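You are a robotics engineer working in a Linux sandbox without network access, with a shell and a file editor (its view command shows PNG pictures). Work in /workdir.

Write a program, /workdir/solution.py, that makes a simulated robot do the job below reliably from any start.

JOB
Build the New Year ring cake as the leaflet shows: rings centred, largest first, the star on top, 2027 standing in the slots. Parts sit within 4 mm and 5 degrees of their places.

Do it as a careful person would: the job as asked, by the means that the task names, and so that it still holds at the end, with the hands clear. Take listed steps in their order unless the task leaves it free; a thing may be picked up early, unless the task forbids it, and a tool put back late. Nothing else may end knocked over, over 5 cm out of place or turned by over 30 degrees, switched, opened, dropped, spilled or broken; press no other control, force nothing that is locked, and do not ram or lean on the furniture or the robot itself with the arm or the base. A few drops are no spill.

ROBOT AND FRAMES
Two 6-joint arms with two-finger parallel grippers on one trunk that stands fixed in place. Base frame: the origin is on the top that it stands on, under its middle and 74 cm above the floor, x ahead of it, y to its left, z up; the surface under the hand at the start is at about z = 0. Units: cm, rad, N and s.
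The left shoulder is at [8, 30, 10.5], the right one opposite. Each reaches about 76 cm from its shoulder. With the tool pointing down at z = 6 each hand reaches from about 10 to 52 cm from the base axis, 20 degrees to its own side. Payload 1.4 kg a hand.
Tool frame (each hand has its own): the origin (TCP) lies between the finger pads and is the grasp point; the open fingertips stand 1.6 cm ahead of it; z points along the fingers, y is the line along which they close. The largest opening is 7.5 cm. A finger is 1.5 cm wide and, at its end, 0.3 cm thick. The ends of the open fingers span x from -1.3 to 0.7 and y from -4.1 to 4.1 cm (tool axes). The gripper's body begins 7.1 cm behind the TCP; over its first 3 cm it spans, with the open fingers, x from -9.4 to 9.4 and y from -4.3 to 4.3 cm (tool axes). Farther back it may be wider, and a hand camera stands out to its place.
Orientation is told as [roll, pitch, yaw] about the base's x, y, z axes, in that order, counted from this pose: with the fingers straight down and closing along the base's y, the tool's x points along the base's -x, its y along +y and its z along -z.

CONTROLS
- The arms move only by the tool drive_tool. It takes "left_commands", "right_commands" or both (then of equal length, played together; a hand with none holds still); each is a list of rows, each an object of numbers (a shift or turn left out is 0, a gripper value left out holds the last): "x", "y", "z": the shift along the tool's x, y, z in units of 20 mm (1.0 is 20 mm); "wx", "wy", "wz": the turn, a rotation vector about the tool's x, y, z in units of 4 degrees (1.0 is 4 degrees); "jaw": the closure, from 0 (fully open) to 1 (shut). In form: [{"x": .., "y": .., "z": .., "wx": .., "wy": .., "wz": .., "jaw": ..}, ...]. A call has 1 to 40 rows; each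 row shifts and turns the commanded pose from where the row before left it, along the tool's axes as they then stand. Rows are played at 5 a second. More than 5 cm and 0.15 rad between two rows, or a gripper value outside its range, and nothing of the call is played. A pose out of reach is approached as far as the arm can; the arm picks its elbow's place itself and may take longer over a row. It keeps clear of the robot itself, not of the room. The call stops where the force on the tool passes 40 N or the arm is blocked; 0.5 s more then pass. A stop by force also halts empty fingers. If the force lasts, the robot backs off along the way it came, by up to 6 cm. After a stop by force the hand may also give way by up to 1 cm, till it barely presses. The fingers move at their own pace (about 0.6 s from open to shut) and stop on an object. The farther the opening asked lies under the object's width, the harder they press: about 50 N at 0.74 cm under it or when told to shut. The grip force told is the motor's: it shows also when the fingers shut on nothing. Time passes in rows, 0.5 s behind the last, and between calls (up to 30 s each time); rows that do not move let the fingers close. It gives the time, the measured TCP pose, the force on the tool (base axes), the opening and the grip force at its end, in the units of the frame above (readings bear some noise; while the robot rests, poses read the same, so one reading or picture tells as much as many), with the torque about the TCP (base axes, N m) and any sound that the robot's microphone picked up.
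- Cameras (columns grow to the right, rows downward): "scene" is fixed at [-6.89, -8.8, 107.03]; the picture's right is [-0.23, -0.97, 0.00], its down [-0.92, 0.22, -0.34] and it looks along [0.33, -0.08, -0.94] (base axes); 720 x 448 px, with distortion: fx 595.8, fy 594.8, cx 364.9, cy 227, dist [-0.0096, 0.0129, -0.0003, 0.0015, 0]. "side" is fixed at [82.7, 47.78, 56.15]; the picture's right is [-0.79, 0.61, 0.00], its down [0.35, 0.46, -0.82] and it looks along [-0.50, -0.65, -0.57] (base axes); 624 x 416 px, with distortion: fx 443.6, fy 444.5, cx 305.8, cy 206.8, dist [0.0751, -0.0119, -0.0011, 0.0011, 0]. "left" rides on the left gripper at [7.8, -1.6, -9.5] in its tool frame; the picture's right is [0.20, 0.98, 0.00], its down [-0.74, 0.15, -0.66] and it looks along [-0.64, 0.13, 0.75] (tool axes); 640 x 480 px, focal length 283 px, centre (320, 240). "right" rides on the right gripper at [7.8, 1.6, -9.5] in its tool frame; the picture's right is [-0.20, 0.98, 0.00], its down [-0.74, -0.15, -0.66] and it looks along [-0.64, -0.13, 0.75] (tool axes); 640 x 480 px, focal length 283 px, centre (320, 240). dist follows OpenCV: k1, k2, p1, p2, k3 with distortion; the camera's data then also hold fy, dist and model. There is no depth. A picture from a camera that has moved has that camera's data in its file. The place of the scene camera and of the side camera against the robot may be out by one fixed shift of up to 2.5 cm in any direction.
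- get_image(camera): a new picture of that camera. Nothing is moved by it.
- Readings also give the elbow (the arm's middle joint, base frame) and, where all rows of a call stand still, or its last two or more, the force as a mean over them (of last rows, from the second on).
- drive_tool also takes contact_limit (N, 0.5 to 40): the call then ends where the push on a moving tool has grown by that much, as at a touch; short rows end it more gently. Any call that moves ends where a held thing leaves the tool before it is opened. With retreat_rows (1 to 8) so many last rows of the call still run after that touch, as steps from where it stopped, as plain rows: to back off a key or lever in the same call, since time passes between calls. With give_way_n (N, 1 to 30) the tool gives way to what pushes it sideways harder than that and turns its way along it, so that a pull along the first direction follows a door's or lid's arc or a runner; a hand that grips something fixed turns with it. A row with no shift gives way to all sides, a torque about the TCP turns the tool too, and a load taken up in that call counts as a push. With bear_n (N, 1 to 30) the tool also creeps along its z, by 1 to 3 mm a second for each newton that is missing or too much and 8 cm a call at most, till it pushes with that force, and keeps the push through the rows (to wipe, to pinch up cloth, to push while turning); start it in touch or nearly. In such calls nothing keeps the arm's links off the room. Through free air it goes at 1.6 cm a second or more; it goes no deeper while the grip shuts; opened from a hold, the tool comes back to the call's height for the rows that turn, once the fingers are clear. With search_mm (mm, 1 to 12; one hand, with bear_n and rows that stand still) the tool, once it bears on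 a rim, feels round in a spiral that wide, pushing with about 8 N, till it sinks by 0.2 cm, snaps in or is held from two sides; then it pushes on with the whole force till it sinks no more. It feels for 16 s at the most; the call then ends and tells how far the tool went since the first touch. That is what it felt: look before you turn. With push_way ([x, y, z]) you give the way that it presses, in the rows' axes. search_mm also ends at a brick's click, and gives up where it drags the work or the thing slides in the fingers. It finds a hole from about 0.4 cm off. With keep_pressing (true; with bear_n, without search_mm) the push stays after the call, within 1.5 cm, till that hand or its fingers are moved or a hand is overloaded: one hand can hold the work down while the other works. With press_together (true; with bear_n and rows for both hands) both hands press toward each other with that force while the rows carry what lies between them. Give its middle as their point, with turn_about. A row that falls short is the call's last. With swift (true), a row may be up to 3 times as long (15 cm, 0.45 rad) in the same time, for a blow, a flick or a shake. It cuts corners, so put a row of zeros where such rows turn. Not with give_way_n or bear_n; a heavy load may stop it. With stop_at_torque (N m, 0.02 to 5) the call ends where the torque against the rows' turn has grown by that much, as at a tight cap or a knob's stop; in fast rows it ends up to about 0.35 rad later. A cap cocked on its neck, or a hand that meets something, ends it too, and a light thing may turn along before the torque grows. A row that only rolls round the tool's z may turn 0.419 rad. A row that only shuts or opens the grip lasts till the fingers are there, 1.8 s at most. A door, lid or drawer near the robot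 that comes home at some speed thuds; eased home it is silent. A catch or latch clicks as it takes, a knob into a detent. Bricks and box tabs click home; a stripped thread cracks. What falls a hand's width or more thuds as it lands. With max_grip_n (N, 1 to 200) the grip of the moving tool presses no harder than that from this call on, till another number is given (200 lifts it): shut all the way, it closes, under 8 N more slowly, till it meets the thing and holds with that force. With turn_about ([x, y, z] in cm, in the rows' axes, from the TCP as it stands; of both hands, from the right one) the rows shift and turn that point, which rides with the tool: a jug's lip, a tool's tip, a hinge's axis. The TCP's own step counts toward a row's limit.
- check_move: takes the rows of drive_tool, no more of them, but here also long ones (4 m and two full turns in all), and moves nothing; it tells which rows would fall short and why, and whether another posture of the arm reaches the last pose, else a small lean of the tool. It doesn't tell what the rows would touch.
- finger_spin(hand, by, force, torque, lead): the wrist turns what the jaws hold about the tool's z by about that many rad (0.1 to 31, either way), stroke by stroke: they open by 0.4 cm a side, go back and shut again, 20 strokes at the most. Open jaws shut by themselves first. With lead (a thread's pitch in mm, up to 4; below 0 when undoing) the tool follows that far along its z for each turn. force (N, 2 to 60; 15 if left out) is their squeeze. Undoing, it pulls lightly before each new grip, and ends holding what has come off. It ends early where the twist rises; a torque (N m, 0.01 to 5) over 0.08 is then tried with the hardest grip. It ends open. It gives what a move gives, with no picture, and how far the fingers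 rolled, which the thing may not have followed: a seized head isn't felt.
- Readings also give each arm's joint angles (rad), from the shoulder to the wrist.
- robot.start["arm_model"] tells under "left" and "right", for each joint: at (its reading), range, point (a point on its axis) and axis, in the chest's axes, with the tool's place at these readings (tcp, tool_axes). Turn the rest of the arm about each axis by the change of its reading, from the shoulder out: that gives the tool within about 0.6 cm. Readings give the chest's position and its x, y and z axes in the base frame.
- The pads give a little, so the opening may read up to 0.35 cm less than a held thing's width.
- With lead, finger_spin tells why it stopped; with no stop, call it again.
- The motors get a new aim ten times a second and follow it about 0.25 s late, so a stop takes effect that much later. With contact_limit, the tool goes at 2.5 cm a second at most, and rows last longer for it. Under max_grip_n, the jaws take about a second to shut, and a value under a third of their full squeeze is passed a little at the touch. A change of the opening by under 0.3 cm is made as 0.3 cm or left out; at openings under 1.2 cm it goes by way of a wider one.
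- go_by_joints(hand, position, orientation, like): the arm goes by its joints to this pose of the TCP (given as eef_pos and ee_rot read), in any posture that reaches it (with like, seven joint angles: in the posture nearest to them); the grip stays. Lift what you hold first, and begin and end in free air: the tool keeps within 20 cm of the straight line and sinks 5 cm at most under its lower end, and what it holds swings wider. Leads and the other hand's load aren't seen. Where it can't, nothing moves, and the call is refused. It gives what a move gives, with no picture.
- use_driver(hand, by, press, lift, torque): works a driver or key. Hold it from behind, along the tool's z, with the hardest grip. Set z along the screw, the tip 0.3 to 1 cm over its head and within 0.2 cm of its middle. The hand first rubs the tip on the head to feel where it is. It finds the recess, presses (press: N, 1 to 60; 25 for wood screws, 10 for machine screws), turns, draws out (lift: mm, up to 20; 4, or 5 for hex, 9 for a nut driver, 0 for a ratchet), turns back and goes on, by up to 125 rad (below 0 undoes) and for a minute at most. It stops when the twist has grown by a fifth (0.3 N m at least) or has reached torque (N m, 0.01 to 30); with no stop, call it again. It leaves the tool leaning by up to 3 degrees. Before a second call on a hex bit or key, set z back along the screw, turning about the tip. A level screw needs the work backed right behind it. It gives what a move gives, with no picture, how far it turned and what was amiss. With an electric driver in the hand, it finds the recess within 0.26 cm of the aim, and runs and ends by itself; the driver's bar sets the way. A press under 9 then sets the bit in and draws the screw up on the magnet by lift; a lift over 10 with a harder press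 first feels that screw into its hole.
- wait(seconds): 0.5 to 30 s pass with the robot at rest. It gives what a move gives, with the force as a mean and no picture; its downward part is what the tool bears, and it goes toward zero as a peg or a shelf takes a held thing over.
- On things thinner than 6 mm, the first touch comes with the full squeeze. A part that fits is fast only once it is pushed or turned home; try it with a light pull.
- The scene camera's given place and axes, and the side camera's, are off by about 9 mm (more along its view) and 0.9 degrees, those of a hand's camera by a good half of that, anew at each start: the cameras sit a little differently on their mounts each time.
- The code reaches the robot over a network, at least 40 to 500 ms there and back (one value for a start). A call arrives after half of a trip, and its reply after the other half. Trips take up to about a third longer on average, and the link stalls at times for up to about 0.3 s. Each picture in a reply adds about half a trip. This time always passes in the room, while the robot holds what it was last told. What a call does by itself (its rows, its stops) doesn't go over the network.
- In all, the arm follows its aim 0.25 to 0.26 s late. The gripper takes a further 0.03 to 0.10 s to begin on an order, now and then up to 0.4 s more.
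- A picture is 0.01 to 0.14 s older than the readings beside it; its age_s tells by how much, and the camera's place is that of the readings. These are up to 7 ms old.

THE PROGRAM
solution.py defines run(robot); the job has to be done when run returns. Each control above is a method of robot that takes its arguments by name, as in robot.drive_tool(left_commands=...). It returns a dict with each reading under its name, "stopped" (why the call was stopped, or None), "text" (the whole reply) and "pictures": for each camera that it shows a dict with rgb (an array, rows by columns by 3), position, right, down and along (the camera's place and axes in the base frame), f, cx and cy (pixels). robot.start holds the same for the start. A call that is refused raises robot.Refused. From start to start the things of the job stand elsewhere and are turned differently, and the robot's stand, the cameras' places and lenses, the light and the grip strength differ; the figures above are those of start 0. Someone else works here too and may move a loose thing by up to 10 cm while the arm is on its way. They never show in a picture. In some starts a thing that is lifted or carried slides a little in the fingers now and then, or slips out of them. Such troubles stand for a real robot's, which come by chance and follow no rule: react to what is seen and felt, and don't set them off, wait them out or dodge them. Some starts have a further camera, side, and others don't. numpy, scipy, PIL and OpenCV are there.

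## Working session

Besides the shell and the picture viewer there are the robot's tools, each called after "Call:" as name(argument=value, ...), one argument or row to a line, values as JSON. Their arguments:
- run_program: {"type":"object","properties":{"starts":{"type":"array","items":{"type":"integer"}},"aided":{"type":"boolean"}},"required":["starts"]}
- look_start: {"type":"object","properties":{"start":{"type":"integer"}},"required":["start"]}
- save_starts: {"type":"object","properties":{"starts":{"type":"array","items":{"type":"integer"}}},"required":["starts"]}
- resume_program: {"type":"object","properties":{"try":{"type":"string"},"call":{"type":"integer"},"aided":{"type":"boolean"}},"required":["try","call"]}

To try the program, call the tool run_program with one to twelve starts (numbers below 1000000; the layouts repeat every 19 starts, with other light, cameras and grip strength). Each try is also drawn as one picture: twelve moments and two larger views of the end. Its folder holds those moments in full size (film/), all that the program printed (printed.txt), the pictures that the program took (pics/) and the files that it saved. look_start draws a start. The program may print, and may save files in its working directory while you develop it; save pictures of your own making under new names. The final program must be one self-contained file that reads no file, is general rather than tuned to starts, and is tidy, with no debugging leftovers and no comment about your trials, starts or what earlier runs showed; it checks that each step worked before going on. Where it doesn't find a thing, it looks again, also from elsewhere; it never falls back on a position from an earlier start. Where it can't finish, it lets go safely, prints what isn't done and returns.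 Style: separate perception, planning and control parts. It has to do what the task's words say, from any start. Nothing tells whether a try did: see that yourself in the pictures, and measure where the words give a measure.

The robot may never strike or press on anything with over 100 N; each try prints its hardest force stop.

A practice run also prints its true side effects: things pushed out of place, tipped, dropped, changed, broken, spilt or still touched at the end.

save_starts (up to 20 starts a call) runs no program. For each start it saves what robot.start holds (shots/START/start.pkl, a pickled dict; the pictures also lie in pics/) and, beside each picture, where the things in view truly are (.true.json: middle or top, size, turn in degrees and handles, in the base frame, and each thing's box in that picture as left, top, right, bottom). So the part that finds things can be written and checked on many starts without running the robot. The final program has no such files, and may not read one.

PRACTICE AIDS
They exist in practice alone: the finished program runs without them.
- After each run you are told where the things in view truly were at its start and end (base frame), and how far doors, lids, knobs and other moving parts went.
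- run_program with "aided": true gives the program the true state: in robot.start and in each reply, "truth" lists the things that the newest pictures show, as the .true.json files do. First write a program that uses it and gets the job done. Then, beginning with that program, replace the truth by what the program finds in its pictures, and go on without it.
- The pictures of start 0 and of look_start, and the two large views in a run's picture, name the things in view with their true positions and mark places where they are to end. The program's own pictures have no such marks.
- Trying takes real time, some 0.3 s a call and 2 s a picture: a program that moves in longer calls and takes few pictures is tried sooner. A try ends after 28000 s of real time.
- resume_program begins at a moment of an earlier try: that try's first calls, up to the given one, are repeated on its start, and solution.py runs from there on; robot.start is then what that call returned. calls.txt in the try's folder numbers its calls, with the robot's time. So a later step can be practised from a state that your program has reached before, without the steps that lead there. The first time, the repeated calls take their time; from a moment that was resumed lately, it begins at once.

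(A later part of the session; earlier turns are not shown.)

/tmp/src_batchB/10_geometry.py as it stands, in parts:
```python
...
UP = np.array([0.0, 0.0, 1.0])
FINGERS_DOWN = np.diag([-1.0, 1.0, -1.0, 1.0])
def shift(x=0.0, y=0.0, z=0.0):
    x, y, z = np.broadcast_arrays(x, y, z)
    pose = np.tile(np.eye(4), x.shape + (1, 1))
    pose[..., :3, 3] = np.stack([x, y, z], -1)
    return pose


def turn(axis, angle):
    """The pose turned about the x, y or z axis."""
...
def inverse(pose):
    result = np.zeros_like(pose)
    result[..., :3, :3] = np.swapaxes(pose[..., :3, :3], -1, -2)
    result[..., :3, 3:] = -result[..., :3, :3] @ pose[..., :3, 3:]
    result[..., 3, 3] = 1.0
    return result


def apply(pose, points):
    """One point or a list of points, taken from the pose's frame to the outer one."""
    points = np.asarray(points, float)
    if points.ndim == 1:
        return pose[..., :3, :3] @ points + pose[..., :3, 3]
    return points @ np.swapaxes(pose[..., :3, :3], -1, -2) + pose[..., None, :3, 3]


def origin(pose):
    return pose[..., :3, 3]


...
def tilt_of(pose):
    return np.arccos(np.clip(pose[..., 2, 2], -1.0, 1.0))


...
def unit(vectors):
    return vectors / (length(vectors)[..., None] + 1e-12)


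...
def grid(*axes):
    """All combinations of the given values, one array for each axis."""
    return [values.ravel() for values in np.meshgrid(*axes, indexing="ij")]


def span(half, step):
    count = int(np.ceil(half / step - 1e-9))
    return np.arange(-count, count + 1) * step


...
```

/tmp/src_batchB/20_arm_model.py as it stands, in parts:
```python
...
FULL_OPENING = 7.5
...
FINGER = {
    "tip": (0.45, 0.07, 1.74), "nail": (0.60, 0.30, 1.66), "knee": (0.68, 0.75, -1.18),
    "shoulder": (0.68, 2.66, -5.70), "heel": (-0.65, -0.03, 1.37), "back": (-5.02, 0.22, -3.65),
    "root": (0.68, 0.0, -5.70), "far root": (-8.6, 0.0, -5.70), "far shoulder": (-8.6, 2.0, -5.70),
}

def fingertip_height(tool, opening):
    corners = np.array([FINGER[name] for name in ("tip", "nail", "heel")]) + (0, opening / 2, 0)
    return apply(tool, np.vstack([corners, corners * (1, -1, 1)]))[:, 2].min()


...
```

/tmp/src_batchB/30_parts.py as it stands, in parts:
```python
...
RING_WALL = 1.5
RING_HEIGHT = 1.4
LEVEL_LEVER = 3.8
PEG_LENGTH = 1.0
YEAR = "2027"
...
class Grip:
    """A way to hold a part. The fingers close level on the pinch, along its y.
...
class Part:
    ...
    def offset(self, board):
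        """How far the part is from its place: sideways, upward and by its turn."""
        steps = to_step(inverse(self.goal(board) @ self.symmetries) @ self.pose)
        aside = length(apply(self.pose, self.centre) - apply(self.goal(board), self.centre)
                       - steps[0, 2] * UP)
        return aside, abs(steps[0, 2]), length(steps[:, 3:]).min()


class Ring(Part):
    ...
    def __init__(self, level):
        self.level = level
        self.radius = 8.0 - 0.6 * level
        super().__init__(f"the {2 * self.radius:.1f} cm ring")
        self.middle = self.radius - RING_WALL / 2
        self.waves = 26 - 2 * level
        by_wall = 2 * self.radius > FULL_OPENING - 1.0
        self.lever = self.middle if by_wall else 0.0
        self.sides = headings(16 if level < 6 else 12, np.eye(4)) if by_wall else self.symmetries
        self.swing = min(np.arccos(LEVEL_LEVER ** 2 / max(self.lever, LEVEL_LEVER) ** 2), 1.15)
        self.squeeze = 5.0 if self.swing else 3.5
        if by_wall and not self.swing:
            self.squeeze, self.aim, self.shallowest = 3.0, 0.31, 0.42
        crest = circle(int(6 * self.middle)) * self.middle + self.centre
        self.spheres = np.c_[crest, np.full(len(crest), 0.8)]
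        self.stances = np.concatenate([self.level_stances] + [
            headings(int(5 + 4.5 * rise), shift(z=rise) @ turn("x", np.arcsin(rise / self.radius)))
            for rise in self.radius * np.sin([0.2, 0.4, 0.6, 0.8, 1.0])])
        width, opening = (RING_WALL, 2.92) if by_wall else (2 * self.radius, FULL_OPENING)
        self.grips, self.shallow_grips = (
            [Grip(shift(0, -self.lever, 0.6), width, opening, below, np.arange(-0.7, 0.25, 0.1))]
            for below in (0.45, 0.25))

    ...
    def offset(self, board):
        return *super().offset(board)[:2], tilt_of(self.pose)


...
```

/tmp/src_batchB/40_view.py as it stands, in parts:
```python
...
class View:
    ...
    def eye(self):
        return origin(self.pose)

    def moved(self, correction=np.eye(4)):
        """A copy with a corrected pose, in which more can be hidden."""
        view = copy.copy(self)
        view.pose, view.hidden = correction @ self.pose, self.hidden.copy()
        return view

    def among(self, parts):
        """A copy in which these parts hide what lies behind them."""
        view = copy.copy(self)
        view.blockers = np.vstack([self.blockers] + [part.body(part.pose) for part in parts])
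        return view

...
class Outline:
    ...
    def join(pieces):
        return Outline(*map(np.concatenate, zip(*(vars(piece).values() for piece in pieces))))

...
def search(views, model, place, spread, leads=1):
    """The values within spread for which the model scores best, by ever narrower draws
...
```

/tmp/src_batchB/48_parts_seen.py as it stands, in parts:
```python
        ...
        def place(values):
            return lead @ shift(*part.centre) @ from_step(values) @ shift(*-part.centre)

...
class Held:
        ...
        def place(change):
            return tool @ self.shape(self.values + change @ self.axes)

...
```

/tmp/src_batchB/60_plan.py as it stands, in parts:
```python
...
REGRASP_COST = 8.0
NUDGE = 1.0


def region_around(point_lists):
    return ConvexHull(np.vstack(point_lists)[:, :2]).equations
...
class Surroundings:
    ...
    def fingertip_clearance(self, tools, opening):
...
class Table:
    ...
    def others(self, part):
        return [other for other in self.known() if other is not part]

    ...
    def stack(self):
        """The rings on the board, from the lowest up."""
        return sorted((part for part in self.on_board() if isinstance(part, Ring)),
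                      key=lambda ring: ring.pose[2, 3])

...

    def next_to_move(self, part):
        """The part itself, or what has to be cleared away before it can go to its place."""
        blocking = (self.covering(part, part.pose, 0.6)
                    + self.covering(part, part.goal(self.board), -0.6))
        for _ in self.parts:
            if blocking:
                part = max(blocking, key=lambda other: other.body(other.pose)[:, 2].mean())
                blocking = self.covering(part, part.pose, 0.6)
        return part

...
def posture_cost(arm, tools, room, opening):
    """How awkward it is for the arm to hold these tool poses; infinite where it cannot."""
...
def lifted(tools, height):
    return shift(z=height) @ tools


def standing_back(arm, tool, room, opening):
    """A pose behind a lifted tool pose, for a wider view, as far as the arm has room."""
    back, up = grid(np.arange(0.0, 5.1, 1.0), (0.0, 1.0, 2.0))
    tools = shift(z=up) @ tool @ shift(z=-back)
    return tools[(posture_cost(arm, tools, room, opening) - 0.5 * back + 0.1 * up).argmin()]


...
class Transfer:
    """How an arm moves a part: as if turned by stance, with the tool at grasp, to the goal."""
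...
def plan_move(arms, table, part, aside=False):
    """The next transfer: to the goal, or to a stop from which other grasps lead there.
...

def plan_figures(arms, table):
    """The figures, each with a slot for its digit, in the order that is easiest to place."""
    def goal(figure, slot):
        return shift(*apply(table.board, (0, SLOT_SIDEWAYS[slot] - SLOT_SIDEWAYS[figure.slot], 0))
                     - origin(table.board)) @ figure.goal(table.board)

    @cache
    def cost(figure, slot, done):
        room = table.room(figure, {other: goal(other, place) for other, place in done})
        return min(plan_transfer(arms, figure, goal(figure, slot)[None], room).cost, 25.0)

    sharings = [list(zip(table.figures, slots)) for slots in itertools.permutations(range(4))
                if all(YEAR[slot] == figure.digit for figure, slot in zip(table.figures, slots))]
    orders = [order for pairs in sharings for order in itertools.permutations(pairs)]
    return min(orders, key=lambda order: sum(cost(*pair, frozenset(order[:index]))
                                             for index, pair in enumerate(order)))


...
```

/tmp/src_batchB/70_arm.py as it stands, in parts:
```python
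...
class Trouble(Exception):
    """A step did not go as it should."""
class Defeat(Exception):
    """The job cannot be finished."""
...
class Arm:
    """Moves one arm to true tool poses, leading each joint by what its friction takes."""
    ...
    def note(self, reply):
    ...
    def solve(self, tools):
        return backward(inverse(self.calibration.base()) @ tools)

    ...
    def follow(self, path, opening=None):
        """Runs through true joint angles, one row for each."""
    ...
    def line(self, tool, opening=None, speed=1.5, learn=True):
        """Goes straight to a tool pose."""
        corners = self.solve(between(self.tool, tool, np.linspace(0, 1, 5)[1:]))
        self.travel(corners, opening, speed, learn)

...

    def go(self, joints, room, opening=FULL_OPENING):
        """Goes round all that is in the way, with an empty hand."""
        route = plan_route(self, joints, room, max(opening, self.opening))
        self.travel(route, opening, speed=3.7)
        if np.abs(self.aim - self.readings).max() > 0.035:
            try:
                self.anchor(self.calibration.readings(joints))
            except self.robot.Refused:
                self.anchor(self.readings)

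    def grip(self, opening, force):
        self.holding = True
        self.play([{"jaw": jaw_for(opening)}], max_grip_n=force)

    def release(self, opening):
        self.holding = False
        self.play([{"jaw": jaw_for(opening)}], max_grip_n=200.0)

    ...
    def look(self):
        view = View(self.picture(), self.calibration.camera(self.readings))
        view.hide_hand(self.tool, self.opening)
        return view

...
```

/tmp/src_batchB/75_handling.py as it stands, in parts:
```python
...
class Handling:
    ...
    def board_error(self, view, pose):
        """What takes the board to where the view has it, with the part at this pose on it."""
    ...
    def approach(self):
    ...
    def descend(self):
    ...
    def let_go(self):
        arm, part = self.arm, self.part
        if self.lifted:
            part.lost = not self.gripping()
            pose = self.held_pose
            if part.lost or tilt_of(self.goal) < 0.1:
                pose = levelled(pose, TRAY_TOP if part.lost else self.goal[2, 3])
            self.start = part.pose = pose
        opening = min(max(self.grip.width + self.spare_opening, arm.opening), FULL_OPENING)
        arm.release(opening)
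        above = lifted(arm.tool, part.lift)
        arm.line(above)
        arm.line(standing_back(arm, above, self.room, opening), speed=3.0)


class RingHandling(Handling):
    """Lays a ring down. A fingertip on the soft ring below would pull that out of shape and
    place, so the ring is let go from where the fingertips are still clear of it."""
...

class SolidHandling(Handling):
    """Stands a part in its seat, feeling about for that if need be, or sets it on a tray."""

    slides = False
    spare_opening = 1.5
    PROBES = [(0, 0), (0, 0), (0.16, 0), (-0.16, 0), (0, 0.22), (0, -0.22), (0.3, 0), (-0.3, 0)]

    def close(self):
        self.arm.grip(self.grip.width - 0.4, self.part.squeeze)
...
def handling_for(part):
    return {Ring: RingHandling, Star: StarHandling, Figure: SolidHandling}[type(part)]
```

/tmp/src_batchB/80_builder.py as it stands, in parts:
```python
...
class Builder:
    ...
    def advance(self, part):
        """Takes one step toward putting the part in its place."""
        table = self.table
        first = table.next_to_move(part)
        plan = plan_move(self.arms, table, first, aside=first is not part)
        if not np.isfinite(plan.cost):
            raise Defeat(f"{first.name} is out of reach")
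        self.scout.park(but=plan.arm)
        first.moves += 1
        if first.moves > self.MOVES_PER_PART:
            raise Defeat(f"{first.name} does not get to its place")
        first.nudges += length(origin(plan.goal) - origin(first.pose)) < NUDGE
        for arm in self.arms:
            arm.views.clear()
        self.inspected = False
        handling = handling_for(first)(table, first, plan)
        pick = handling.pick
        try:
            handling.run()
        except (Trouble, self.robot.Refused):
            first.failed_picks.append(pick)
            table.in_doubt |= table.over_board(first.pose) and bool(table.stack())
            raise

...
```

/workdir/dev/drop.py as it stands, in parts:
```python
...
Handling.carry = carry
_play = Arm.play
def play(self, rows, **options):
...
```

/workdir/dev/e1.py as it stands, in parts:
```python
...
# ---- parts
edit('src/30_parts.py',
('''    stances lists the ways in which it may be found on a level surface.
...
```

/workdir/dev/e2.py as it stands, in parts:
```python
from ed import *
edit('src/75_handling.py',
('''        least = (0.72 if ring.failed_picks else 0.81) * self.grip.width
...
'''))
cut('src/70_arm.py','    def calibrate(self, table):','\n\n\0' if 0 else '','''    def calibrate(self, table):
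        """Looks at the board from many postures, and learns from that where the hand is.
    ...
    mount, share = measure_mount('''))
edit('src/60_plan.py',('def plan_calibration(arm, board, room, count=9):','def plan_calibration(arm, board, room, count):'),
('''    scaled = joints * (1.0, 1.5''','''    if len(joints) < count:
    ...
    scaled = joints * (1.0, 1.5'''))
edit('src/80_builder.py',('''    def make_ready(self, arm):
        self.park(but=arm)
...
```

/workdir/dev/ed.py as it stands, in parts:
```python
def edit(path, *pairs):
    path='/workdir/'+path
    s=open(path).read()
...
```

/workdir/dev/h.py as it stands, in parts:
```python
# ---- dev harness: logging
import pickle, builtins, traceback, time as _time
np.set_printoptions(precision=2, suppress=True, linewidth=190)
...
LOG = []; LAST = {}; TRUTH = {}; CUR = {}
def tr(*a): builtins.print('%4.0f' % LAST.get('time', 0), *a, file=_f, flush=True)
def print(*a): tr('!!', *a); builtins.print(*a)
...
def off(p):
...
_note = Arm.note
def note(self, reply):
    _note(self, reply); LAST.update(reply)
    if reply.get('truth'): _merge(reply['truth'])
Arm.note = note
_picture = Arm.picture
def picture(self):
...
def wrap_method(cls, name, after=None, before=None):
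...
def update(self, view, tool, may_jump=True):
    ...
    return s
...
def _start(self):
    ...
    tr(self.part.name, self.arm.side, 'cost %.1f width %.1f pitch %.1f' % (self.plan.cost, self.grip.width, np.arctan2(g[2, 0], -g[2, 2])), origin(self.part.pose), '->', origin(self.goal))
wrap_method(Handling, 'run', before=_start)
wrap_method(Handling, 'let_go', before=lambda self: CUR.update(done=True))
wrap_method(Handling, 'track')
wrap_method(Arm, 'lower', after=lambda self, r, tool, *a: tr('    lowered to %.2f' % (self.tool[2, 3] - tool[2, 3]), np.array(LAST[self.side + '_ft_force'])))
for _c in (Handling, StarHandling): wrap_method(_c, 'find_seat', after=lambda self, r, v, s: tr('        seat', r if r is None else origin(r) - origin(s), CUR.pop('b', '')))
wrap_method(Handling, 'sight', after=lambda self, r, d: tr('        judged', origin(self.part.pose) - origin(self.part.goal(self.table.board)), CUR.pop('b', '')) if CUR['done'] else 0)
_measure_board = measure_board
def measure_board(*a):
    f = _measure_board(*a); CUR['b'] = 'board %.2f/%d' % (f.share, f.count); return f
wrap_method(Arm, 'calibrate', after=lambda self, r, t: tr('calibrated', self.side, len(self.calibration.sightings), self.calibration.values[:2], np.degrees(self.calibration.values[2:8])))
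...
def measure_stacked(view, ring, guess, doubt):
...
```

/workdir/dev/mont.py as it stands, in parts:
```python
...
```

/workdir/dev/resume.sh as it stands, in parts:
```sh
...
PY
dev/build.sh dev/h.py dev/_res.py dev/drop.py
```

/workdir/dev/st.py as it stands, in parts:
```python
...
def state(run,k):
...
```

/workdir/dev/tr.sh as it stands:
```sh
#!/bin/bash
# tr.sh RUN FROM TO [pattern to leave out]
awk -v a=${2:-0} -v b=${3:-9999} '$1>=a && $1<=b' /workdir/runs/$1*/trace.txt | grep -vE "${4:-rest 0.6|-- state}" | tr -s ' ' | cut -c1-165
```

```bash
cd /workdir; python3 - <<'E'
import sys;sys.path.insert(0,'dev')
from ed import edit,cut
edit('src/20_arm_model.py',('''

def fingertip_height(''','''
FINGER_EDGES = (("tip", "nail"), ("nail", "knee"), ("knee", "shoulder"), ("tip", "heel"),
                ("heel", "back"))


def shut_fingers():
    """Points along the edges of the shut fingers."""
    edges = np.vstack([np.linspace(FINGER[start], FINGER[end], 16) for start, end in FINGER_EDGES])
    return np.vstack([edges, edges * (1, -1, 1)])


def fingertip_height('''))
edit('src/60_plan.py',('''    def next_to_move(self, part):
        """The part itself, or what has to be cleared away before it can go to its place."""
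''','''    def pushable(self, part):
        """Whether the part is a ring that lies in the stack and only needs a push."""
        aside, up, tilt = part.offset(self.board)
        return (isinstance(part, Ring) and aside < NUDGE and up < 0.4 and tilt < 0.06
                and part.nudges < 5)

    def next_to_move(self, part):
        """The part itself, or what has to be cleared away before it can go to its place."""
'''),
('''def plan_figures(''','''def plan_push(arms, table, ring):
    """The cheapest way to set the shut fingertips beside a stacked ring, on the side to which
    it lies off. They touch it low on its wall, and the fingers keep clear of what is above."""
    goal, room = ring.goal(table.board), table.room(ring)
    outward = unit((origin(ring.pose) - origin(goal)) * (1, 1, 0))
    yaw, pitch, roll = grid(span(3.0, 0.25), np.arange(-0.6, 0.35, 0.15), span(0.45, 0.15))
    tools = turn("z", yaw) @ turn("y", pitch) @ turn("x", roll) @ FINGERS_DOWN
    edges = apply(tools, shut_fingers())
    heights = edges[..., 2] - edges[..., 2].min(1, keepdims=True) + PUSH_HEIGHT
    touching = np.arange(len(tools)), np.where(heights < 0.8, edges @ outward, np.inf).argmin(1)
    tools[:, :3, 3] = (origin(ring.pose) + (ring.radius + STANDOFF) * outward
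                       + heights[touching][:, None] * UP - edges[touching])
    gaps = (edges - edges[touching][:, None]) @ outward + RING_STEP / RING_HEIGHT * (heights - 0.8)
    beside = (heights > 1.3) & (heights < (len(table.above(ring)) + 1.3) * RING_HEIGHT)
    extra = (20 * np.maximum(0.25 - np.where(beside, gaps, np.inf).min(1), 0)
             + 20 * np.maximum(-room.fingertip_clearance(tools, 0.0), 0)
             + 4 * tilt_of(tools @ FINGERS_DOWN) ** 2 + 3 * (tools[:, :3, 0] @ outward) ** 2)
    plans = []
    for arm in arms:
        cost = extra + arm.handicap + np.max(
            [posture_cost(arm, lifted(tools, up), room, 0.0) for up in (0.0, ring.lift)], 0)
        plans.append(Transfer(arm, Grip(np.eye(4), 0.0, 0.0, 0.0, ()),
                              inverse(ring.pose) @ tools[cost.argmin()], np.eye(4), goal, cost.min()))
    return min(plans, key=lambda plan: plan.cost)


def plan_figures('''),
('''NUDGE = 1.0
''','''NUDGE = 1.0
PUSH_HEIGHT = 0.3
STANDOFF = 0.5
'''))
edit('src/30_parts.py',('''RING_HEIGHT = 1.4
''','''RING_HEIGHT = 1.4
RING_STEP = 0.6
'''),('8.0 - 0.6 * level','8.0 - RING_STEP * level'))
edit('src/70_arm.py',('''    def go(self, joints''','''    def push(self, tool, way, step=0.2):
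        """Edges the tool along the way up to a pose, with care not to pass that."""
        for _ in range(14):
            if (left := (origin(tool) - origin(self.tool)) @ way) < 0.04:
                break
            short = left - min(max(step, left / 2), left) * np.array([0.5, 1.0])
            self.follow(self.solve(shift(*np.outer(-way, short)) @ tool))

    def go(self, joints'''))
edit('src/75_handling.py',('''class SolidHandling(Handling):''','''class Pushing(Handling):
    """Pushes a stacked ring into place with the shut fingertips. What is on it rides along."""

    def run(self):
        arm, ring = self.arm, self.part
        self.outward = unit((origin(ring.pose) - origin(self.goal)) * (1, 1, 0))
        self.riders, self.pushed = self.table.above(ring), False
        self.approach()
        try:
            self.descend()
            self.move()
        finally:
            self.withdraw(0.0)
        self.sight(0.4)
        self.table.in_doubt |= bool(self.riders) or not self.board_seen

    def sight(self, doubt):
        """Measures the ring. Till it has been pushed, its former place counts as much."""
        table, ring, view = self.table, self.part, self.arm.look()
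        error = self.board_error(view, ring.pose)
        view = view.moved(inverse(error))
        fit = measure_stacked(view.among(table.others(ring)), ring, ring.pose, min(doubt, 0.6))
        if not fit.sound:
            raise Trouble(f"{ring.name} is not where it was")
        self.start = error @ fit.pose
        way = (origin(fit.pose) - origin(ring.pose)) * (1.0 if self.pushed else 0.5)
        for part in [ring, *self.riders * self.pushed]:
            part.pose = shift(*way) @ part.pose

    def move(self):
        arm, beside, depth = self.arm, self.pick, STANDOFF
        for _ in range(3):
            left = (origin(self.part.pose) - origin(self.goal)) @ self.outward
            if left < 0.12:
                break
            depth, self.pushed = depth + left, True
            arm.push(shift(*-depth * self.outward) @ beside, -self.outward)
            arm.line(beside, learn=False)
            self.sight(0.6)


class SolidHandling(Handling):'''),
('''        opening = min(max(self.grip.width + self.spare_opening, arm.opening), FULL_OPENING)
        arm.release(opening)
        above = lifted(arm.tool, part.lift)
        arm.line(above)
        arm.line(standing_back(arm, above, self.room, opening), speed=3.0)
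''','''        opening = min(max(self.grip.width + self.spare_opening, arm.opening), FULL_OPENING)
        arm.release(opening)
        self.withdraw(opening)

    def withdraw(self, opening):
        above = lifted(self.arm.tool, self.part.lift)
        self.arm.line(above)
        self.arm.line(standing_back(self.arm, above, self.room, opening), speed=3.0)
'''))
edit('src/80_builder.py',('''        first = table.next_to_move(part)
        plan = plan_move(self.arms, table, first, aside=first is not part)
''','''        first, kind = part, Pushing
        if not (table.pushable(part) and (plan := plan_push(self.arms, table, part)).cost < 25):
            first = table.next_to_move(part)
            kind = handling_for(first)
            plan = plan_move(self.arms, table, first, aside=first is not part)
'''),('handling_for(first)(table, first, plan)','kind(table, first, plan)'))
edit('dev/h.py',('''wrap_method(Handling, 'run', before=_start)
''','''wrap_method(Handling, 'run', before=_start)
wrap_method(Pushing, 'run', before=lambda self: (_start(self), tr('    PUSH', off(self.part))))
def _tower(): return ' '.join('%s%s' % (p.name[4:8], off(p)[4:].split(' z')[0]) for p in CUR['table'].stack()[-4:])
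wrap_method(Pushing, 'sight', after=lambda self, r, d: tr('        #%d judged' % (len(LOG) - 1), origin(self.part.pose) - origin(self.plan.goal), CUR.pop('b', ''), _tower()))
def _pushed(self, r, tool, way):
    if TRUTH: self.note(self.robot.wait(seconds=.5))
    tr('    pushed, left', origin(tool) - origin(self.tool), 'to go %.2f' % ((origin(CUR['h'].pick) - origin(tool)) @ -way), np.array(LAST[self.side + '_ft_force']), _tower())
wrap_method(Arm, 'push', after=_pushed)
'''),
('''    _note(self, reply); LAST.update(reply)
''','''    _note(self, reply); LAST.update(reply)
    if hasattr(self, 'aim') and re.search('short|reach|clear of', reply.get('text', '')): tr('   TEXT', reply['text'][:230].replace('\\n', ' '))
'''),('import pickle, builtins','import re, pickle, builtins'))
edit('dev/drop.py',('''_play = Arm.play''','''if True:
    _step = Builder.step
    def step(self):
        if LAST['time'] > DROP.get('until', 1e9): raise Defeat('enough')
        return _step(self)
    Builder.step = step
_play = Arm.play'''))
E
dev/resume.sh "054_start315 3 dict(until=340)" "054_start316 9 dict(until=640)"; cd dev; OMP_NUM_THREADS=1 python3 - <<'E'
from st import *
import time
for run,k,i in (('054_start315',3,1),('054_start316',9,1),('054_start314',3,1)):
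    b=state(run,k);t=b.table;p=t.rings[i]
    g=p.goal(t.board)
    for a in np.arange(8)*np.pi/4:
        p.pose=shift(.4*np.cos(a),.4*np.sin(a))@g
        t0=time.time();pl=plan_push(b.arms,t,p);T=p.pose@pl.grasp
        print(run,'%.1f'%a,pl.arm.side,'%.1f'%pl.cost,'tilt %.2f'%tilt_of(T@FINGERS_DOWN),'x.out %.2f'%(T[:3,0]@[np.cos(a),np.sin(a),0]),origin(T)-origin(p.pose),'%.2fs'%(time.time()-t0))
E
```

```text
054_start315 call 124 time 295.5
054_start316 call 215 time 515.5
054_start315 0.0 left 3.3 tilt 0.30 x.out -0.07 [8.33 0.93 1.83] 0.08s
054_start315 0.8 left 0.5 tilt 0.33 x.out -0.03 [6.12 5.83 2.09] 0.08s
054_start315 1.6 left 0.1 tilt 0.15 x.out -0.00 [0.61 8.45 2.03] 0.10s
054_start315 2.4 left 0.3 tilt 0.15 x.out 0.04 [-5.52  6.4   2.03] 0.12s
054_start315 3.1 left 0.2 tilt 0.15 x.out 0.07 [-8.4  -0.64  2.03] 0.13s
054_start315 3.9 left 0.5 tilt 0.21 x.out 0.03 [-5.65 -6.27  2.08] 0.12s
054_start315 4.7 right 0.8 tilt 0.15 x.out 0.00 [ 0.61 -8.45  2.03] 0.10s
054_start315 5.5 right 1.7 tilt 0.47 x.out 0.19 [ 5.96 -6.01  2.08] 0.08s
054_start316 0.0 right 1.8 tilt 0.21 x.out 0.18 [ 8.29 -0.89  1.94] 0.07s
054_start316 0.8 right 1.5 tilt 0.33 x.out -0.10 [5.35 6.74 1.82] 0.07s
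054_start316 1.6 right 0.8 tilt 0.33 x.out -0.24 [0.17 8.74 2.05] 0.10s
054_start316 2.4 right 0.6 tilt 0.30 x.out 0.04 [-5.68  6.56  1.98] 0.11s
054_start316 3.1 right 0.7 tilt 0.30 x.out 0.07 [-8.63  0.65  1.98] 0.12s
054_start316 3.9 right 0.5 tilt 0.15 x.out 0.04 [-5.52 -6.4   2.03] 0.10s
054_start316 4.7 right 0.3 tilt 0.15 x.out 0.00 [ 0.61 -8.45  2.03] 0.09s
054_start316 5.5 right 0.7 tilt 0.33 x.out -0.03 [ 6.12 -5.83  2.09] 0.08s
054_start314 0.0 right 1.2 tilt 0.15 x.out 0.18 [ 8.33 -0.69  2.03] 0.08s
054_start314 0.8 right 0.7 tilt 0.33 x.out -0.03 [6.12 5.83 2.09] 0.08s
054_start314 1.6 right 0.2 tilt 0.15 x.out -0.00 [0.61 8.45 2.03] 0.10s
054_start314 2.4 right 0.1 tilt 0.15 x.out 0.04 [-5.52  6.4   2.03] 0.11s
054_start314 3.1 right 0.3 tilt 0.15 x.out 0.07 [-8.4   0.64  2.03] 0.10s
054_start314 3.9 right 0.2 tilt 0.15 x.out 0.04 [-5.52 -6.4   2.03] 0.10s
054_start314 4.7 right 0.1 tilt 0.15 x.out 0.00 [ 0.61 -8.45  2.03] 0.09s
054_start314 5.5 right 0.6 tilt 0.21 x.out 0.21 [ 6.24 -5.58  2.08] 0.08s
```

Call:
resume_program(
  try="054_start315",
  call=124,
  aided=true,
)

```text
start 315: the program ran to its end; ended at 360 s after 33 calls; force stops 0; side effects: none; picture: runs/055_start315/film.png
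truly, at the start (base frame, cm): slate cake board middle [38.2, 4.7, 1.0], turned -90.0 degrees; almond ring middle [24.3, 38.9, 1.1], turned -92.0 degrees; almond ring middle [43.5, -35.8, 1.1], turned -100.0 degrees; almond ring middle [40.3, 26.9, 1.1], turned -92.0 degrees; almond ring middle [32.3, -21.2, 1.1], turned -100.0 degrees; almond ring middle [24.4, -34.7, 1.1], turned -100.0 degrees; almond ring middle [43.7, 41.6, 1.1], turned -92.0 degrees; almond ring middle [24.3, 38.9, 1.1], turned -92.0 degrees; almond ring middle [43.5, -35.8, 1.1], turned -100.0 degrees; almond ring middle [40.3, 26.9, 1.1], turned -92.0 degrees; almond ring middle [32.3, -21.2, 1.1], turned -100.0 degrees; chocolate star topper middle [20.2, 24.0, 3.9], turned -92.0 degrees; chocolate figure two middle [15.8, 6.6, 3.7], turned -116.0 degrees; chocolate figure zero middle [10.6, -4.3, 3.7], turned -116.0 degrees; chocolate figure two middle [13.2, 1.2, 3.7], turned -116.0 degrees; chocolate figure seven middle [18.4, 11.9, 3.7], turned -116.0 degrees
truly, at the end (base frame, cm): slate cake board middle [38.2, 4.7, 1.0], turned -90.0 degrees; almond ring middle [40.7, 4.7, 1.9], turned -166.0 degrees; almond ring middle [40.7, 4.7, 3.3], turned -52.0 degrees; almond ring middle [40.3, 26.9, 1.1], turned -92.0 degrees; almond ring middle [32.3, -21.2, 1.1], turned -100.0 degrees; almond ring middle [24.4, -34.7, 1.1], turned -100.0 degrees; almond ring middle [43.7, 41.6, 1.1], turned -92.0 degrees; almond ring middle [24.3, 38.9, 1.1], turned -92.0 degrees; almond ring middle [43.5, -35.8, 1.1], turned -100.0 degrees; almond ring middle [40.3, 26.9, 1.1], turned -92.0 degrees; almond ring middle [32.3, -21.2, 1.1], turned -100.0 degrees; chocolate star topper middle [20.2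, 24.0, 3.9], turned -92.0 degrees; chocolate figure two middle [15.8, 6.6, 3.7], turned -116.0 degrees; chocolate figure zero middle [10.6, -4.3, 3.7], turned -116.0 degrees; chocolate figure two middle [13.2, 1.2, 3.7], turned -116.0 degrees; chocolate figure seven middle [18.4, 11.9, 3.7], turned -116.0 degrees
Giving up: enough
Not in place: the 13.6 cm ring, the 12.4 cm ring, the 11.2 cm ring, the 10.0 cm ring, the 8.8 cm ring, the 7.6 cm ring, the 6.4 cm ring, the 5.2 cm ring, the star, a figure 2, a figure 0, a figure 2, a figure 7.
```

Call:
resume_program(
  try="054_start316",
  call=215,
  aided=true,
)

```text
start 316: the program ran to its end; ended at 672 s after 82 calls; force stops 0; side effects: none; picture: runs/056_start316/film.png
truly, at the start (base frame, cm): slate cake board middle [39.7, -21.0, 1.0], turned -92.0 degrees; almond ring middle [30.2, 12.5, 1.1], turned -90.0 degrees; almond ring middle [48.1, -61.1, 1.1], turned -103.0 degrees; almond ring middle [46.5, 1.0, 1.1], turned -90.0 degrees; almond ring middle [37.8, -45.9, 1.1], turned -103.0 degrees; almond ring middle [29.1, -59.0, 1.1], turned -103.0 degrees; almond ring middle [49.5, 15.8, 1.1], turned -90.0 degrees; almond ring middle [30.2, 12.5, 1.1], turned -90.0 degrees; almond ring middle [48.1, -61.1, 1.1], turned -103.0 degrees; almond ring middle [46.5, 1.0, 1.1], turned -90.0 degrees; almond ring middle [37.8, -45.9, 1.1], turned -103.0 degrees; chocolate star topper middle [26.5, -2.5, 3.9], turned -90.0 degrees; chocolate figure two middle [19.6, -17.8, 3.7], turned -89.0 degrees; chocolate figure zero middle [19.8, -29.8, 3.7], turned -89.0 degrees; chocolate figure two middle [19.7, -23.7, 3.7], turned -89.0 degrees; chocolate figure seven middle [19.5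, -11.8, 3.7], turned -89.0 degrees
truly, at the end (base frame, cm): slate cake board middle [39.7, -21.0, 1.0], turned -92.0 degrees; almond ring middle [42.2, -21.0, 1.9], turned -125.0 degrees; almond ring middle [42.4, -21.2, 3.3], turned -39.0 degrees; almond ring middle [63.0, -20.5, 0.7], turned 113.0 degrees; almond ring middle [37.8, -45.9, 1.1], turned -103.0 degrees; almond ring middle [29.1, -59.0, 1.1], turned -103.0 degrees; almond ring middle [49.5, 15.8, 1.1], turned -90.0 degrees; almond ring middle [30.2, 12.5, 1.1], turned -90.0 degrees; almond ring middle [48.1, -61.1, 1.1], turned -103.0 degrees; almond ring middle [46.5, 1.0, 1.1], turned -90.0 degrees; almond ring middle [37.8, -45.9, 1.1], turned -103.0 degrees; chocolate star topper middle [26.5, -2.5, 3.9], turned -90.0 degrees; chocolate figure two middle [19.6, -17.8, 3.7], turned -89.0 degrees; chocolate figure zero middle [19.8, -29.8, 3.7], turned -89.0 degrees; chocolate figure two middle [19.7, -23.7, 3.7], turned -89.0 degrees; chocolate figure seven middle [19.5, -11.8, 3.7], turned -89.0 degrees
Trouble: the 13.6 cm ring is not where it was
Giving up: enough
Not in place: the 13.6 cm ring, the 12.4 cm ring, the 11.2 cm ring, the 10.0 cm ring, the 8.8 cm ring, the 7.6 cm ring, the 6.4 cm ring, the 5.2 cm ring, the star, a figure 2, a figure 0, a figure 2, a figure 7.
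```

```bash
cd /workdir; ls runs | tail -3; for r in $(ls runs | tail -2); do echo == $r; dev/tr.sh $r 0 9999 'END|-- state' | head -50; done
```

```text
054_start322
055_start315
056_start316
== 055_start315
 309 the 14.8 cm ring left cost 0.2 width 0.0 pitch 0.0 [42.18 4.52 2.6 ] -> [42.49 4.54 2.6 ]
 309 PUSH OFF [-0.3 0. ] z0.0 T0 Y38
 319 stacked 14.8 0.75/190 [-0.01 0.01] err [-0.01 -0.03 0. ] T0/0
 319 #0 judged [-0.31 -0.03 0. ] board 1.00/134 16.0[0. 0.] 14.8[-0.3 0. ]
 322 stacked 14.8 0.70/164 [0.01 0.02] err [-0.02 -0.05 0. ] T0/0
 322 #1 judged [-0.32 -0.04 0. ] board 1.00/95 16.0[0. 0.] 14.8[-0.3 0. ]
 325 lowered to -0.32 [-3.4 2.3 -0.3]
 334 pushed, left [-0.05 0.01 -0. ] to go 0.82 [-5. 4.7 -1.8] 16.0[0. 0.] 14.8[-0.2 0. ]
 336 stacked 14.8 0.74/155 [-0.06 0.01] err [-0.05 -0.03 0. ] T0/0
 336 #2 judged [-0.25 -0.03 0. ] board 0.97/76 16.0[0. 0.] 14.8[-0.2 0. ]
 342 pushed, left [0.01 0.02 0.03] to go 1.14 [-3. 1.7 -0.8] 16.0[0. 0.] 14.8[0. 0.]
 344 stacked 14.8 0.78/166 [-0.2 0.02] err [-0.05 0. 0. ] T0/0
 344 #3 judged [-0.05 0. 0. ] board 0.97/74 16.0[0. 0.] 14.8[0. 0.]
 348 stacked 14.8 0.70/178 [-0.01 -0.02] err [-0.05 0.02 0. ] T0/0
 348 #4 judged [-0.05 0.02 0. ] board 1.00/130 16.0[0. 0.] 14.8[0. 0.]
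 348 !! Giving up: enough
 358 !! Not in place: the 13.6 cm ring, the 12.4 cm ring, the 11.2 cm ring, the 10.0 cm ring, the 8.8 cm ring, the 7.6 cm ring, the 6.4 cm ring, the 5.2 cm ring, the
 360 cpu 2
== 056_start316
 518 the 14.8 cm ring right cost 0.7 width 0.0 pitch -0.3 [ 46.31 -21.53 2.4 ] -> [ 45.76 -21.18 2.6 ]
 518 PUSH OFF [ 0.5 -0.31] z0.0 T0 Y51
 525 stacked 14.8 0.73/91 [ 0.01 -0.01] err [ 0.03 -0.03 -0.2 ] T0/0
 525 #0 judged [ 0.54 -0.34 -0.2 ] board 0.88/73 16.0[0. 0.09] 14.8[ 0.5 -0.31] 13.6[-0.2 0.19]
 530 stacked 14.8 0.68/85 [ 0.01 -0.01] err [ 0.03 -0.03 -0.2 ] T0/0
 530 #1 judged [ 0.54 -0.34 -0.2 ] board 0.87/60 16.0[0. 0.09] 14.8[ 0.5 -0.31] 13.6[-0.2 0.19]
 537 lowered to -0.40 [8.2 0. 0.3]
 552 pushed, left [-0.03 -0.01 0.15] to go 1.13 [ 6.6 -1. 1.1] 16.0[0. 0.09] 14.8[ 0.2 -0.11] 13.6[-0.5 0.39]
 554 stacked 14.8 0.56/70 [ 0.3 -0.13] err [ 0.06 -0.05 -0.2 ] T0/0
 554 #2 judged [ 0.26 -0.16 -0.2 ] board 0.84/37 16.0[0. 0.09] 14.8[ 0.2 -0.11] 13.6[-0.5 0.39]
 565 pushed, left [-0.03 0.01 0.02] to go 1.15 [ 2.5 -0.3 0.2] 16.0[0. 0.09] 14.8[0. 0.09] 13.6[-0.7 0.59]
 567 stacked 14.8 0.67/83 [ 0.28 -0.13] err [ 0.01 -0.08 -0.2 ] T0/0
 567 #3 judged [ 0.01 0.01 -0.2 ] board 0.86/43 16.0[0. 0.09] 14.8[0. 0.09] 13.6[-0.7 0.59]
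 572 stacked 14.8 0.63/81 [-0.03 -0.07] err [ 0.05 -0.01 -0.2 ] T0/0
 572 #4 judged [ 0.05 0.07 -0.2 ] board 0.90/77 16.0[0. 0.09] 14.8[0. 0.09] 13.6[-0.7 0.59]
 572 look_at [ 45.76 -21.18 2.6 ] 0
 576 look_at [ 45.76 -21.18 4. ] 1
 582 inspected #6 16.0:0.10 14.8:0.02 13.6:0.87
 582 the 13.6 cm ring right cost 0.2 width 0.0 pitch 0.0 [ 45.07 -20.66 4. ] -> [ 45.76 -21.18 4. ]
 582 PUSH OFF [-0.7 0.59] z0.0 T0 Y-36
 590 stacked 13.6 0.74/166 [0.02 0.02] err [-0.01 -0.06 0. ] T0/0
 590 #7 judged [-0.71 0.52 0. ] board 0.98/130 16.0[0. 0.09] 14.8[0. 0.09] 13.6[-0.7 0.59]
 595 stacked 13.6 0.72/148 [0.02 0.01] err [-0.02 -0.06 0. ] T0/0
 595 #8 judged [-0.72 0.52 0. ] board 0.97/111 16.0[0. 0.09] 14.8[0. 0.09] 13.6[-0.7 0.59]
 601 lowered to -0.03 [1.3 2.3 2.8]
 614 pushed, left [-0.03 -0.05 0.08] to go 1.39 [2.6 2.2 0.1] 16.0[0. 0.09] 14.8[ 0.1 -0.11] 13.6[-0.3 0.09]
 616 stacked 13.6 0.85/176 [-0.59 0.23] err [-0.04 -0.06 0. ] T0/0
 616 #9 judged [-0.34 0.02 0. ] board 0.90/93 16.0[0. 0.09] 14.8[ 0.1 -0.11] 13.6[-0.3 0.09]
 625 pushed, left [-0.08 0.03 0.01] to go 1.17 [-0.4 0.6 -1.3] 16.0[0. 0.09] 14.8[ 0.2 -0.11] 13.6[20.8 0.59]
 627 stacked 13.6 0.41/79 [1.21 0.39] err [-22.36 -0.6 4. ] T0/0
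 631 !! Trouble: the 13.6 cm ring is not where it was
 631 look_at [ 45.76 -21.18 2.6 ] 0
 634 look_at [ 45.76 -21.18 4. ] 1
 640 look_at [ 45.76 -21.18 2.6 ] 2
 650 look_at [ 45.76 -21.18 4. ] 3
 661 inspected #14 16.0:0.08 14.8:0.21 13.6:0.82
 661 !! Giving up: enough
 670 !! Not in place: the 13.6 cm ring, the 12.4 cm ring, the 11.2 cm ring, the 10.0 cm ring, the 8.8 cm ring, the 7.6 cm ring, the 6.4 cm ring, the 5.2 cm ring, the
 671 cpu 13
```

```bash
cd /workdir/dev; python3 v1.py 056_start316 7 8 9 10 11 14; grep -n "" ../runs/056_start316/calls.txt | sed -n 268,284p
```

```text
268:268 604.6 s drive_tool
269:269 606.0 s drive_tool
270:270 607.3 s drive_tool
271:271 608.6 s drive_tool
272:272 609.9 s drive_tool
273:273 611.2 s drive_tool
274:274 612.5 s drive_tool
275:275 613.9 s wait
276:276 615.7 s drive_tool
277:277 616.1 s get_image
278:278 617.9 s drive_tool
279:279 619.2 s drive_tool
280:280 620.6 s drive_tool
281:281 622.1 s drive_tool
282:282 623.4 s drive_tool
283:283 624.8 s wait
284:284 626.8 s drive_tool
```

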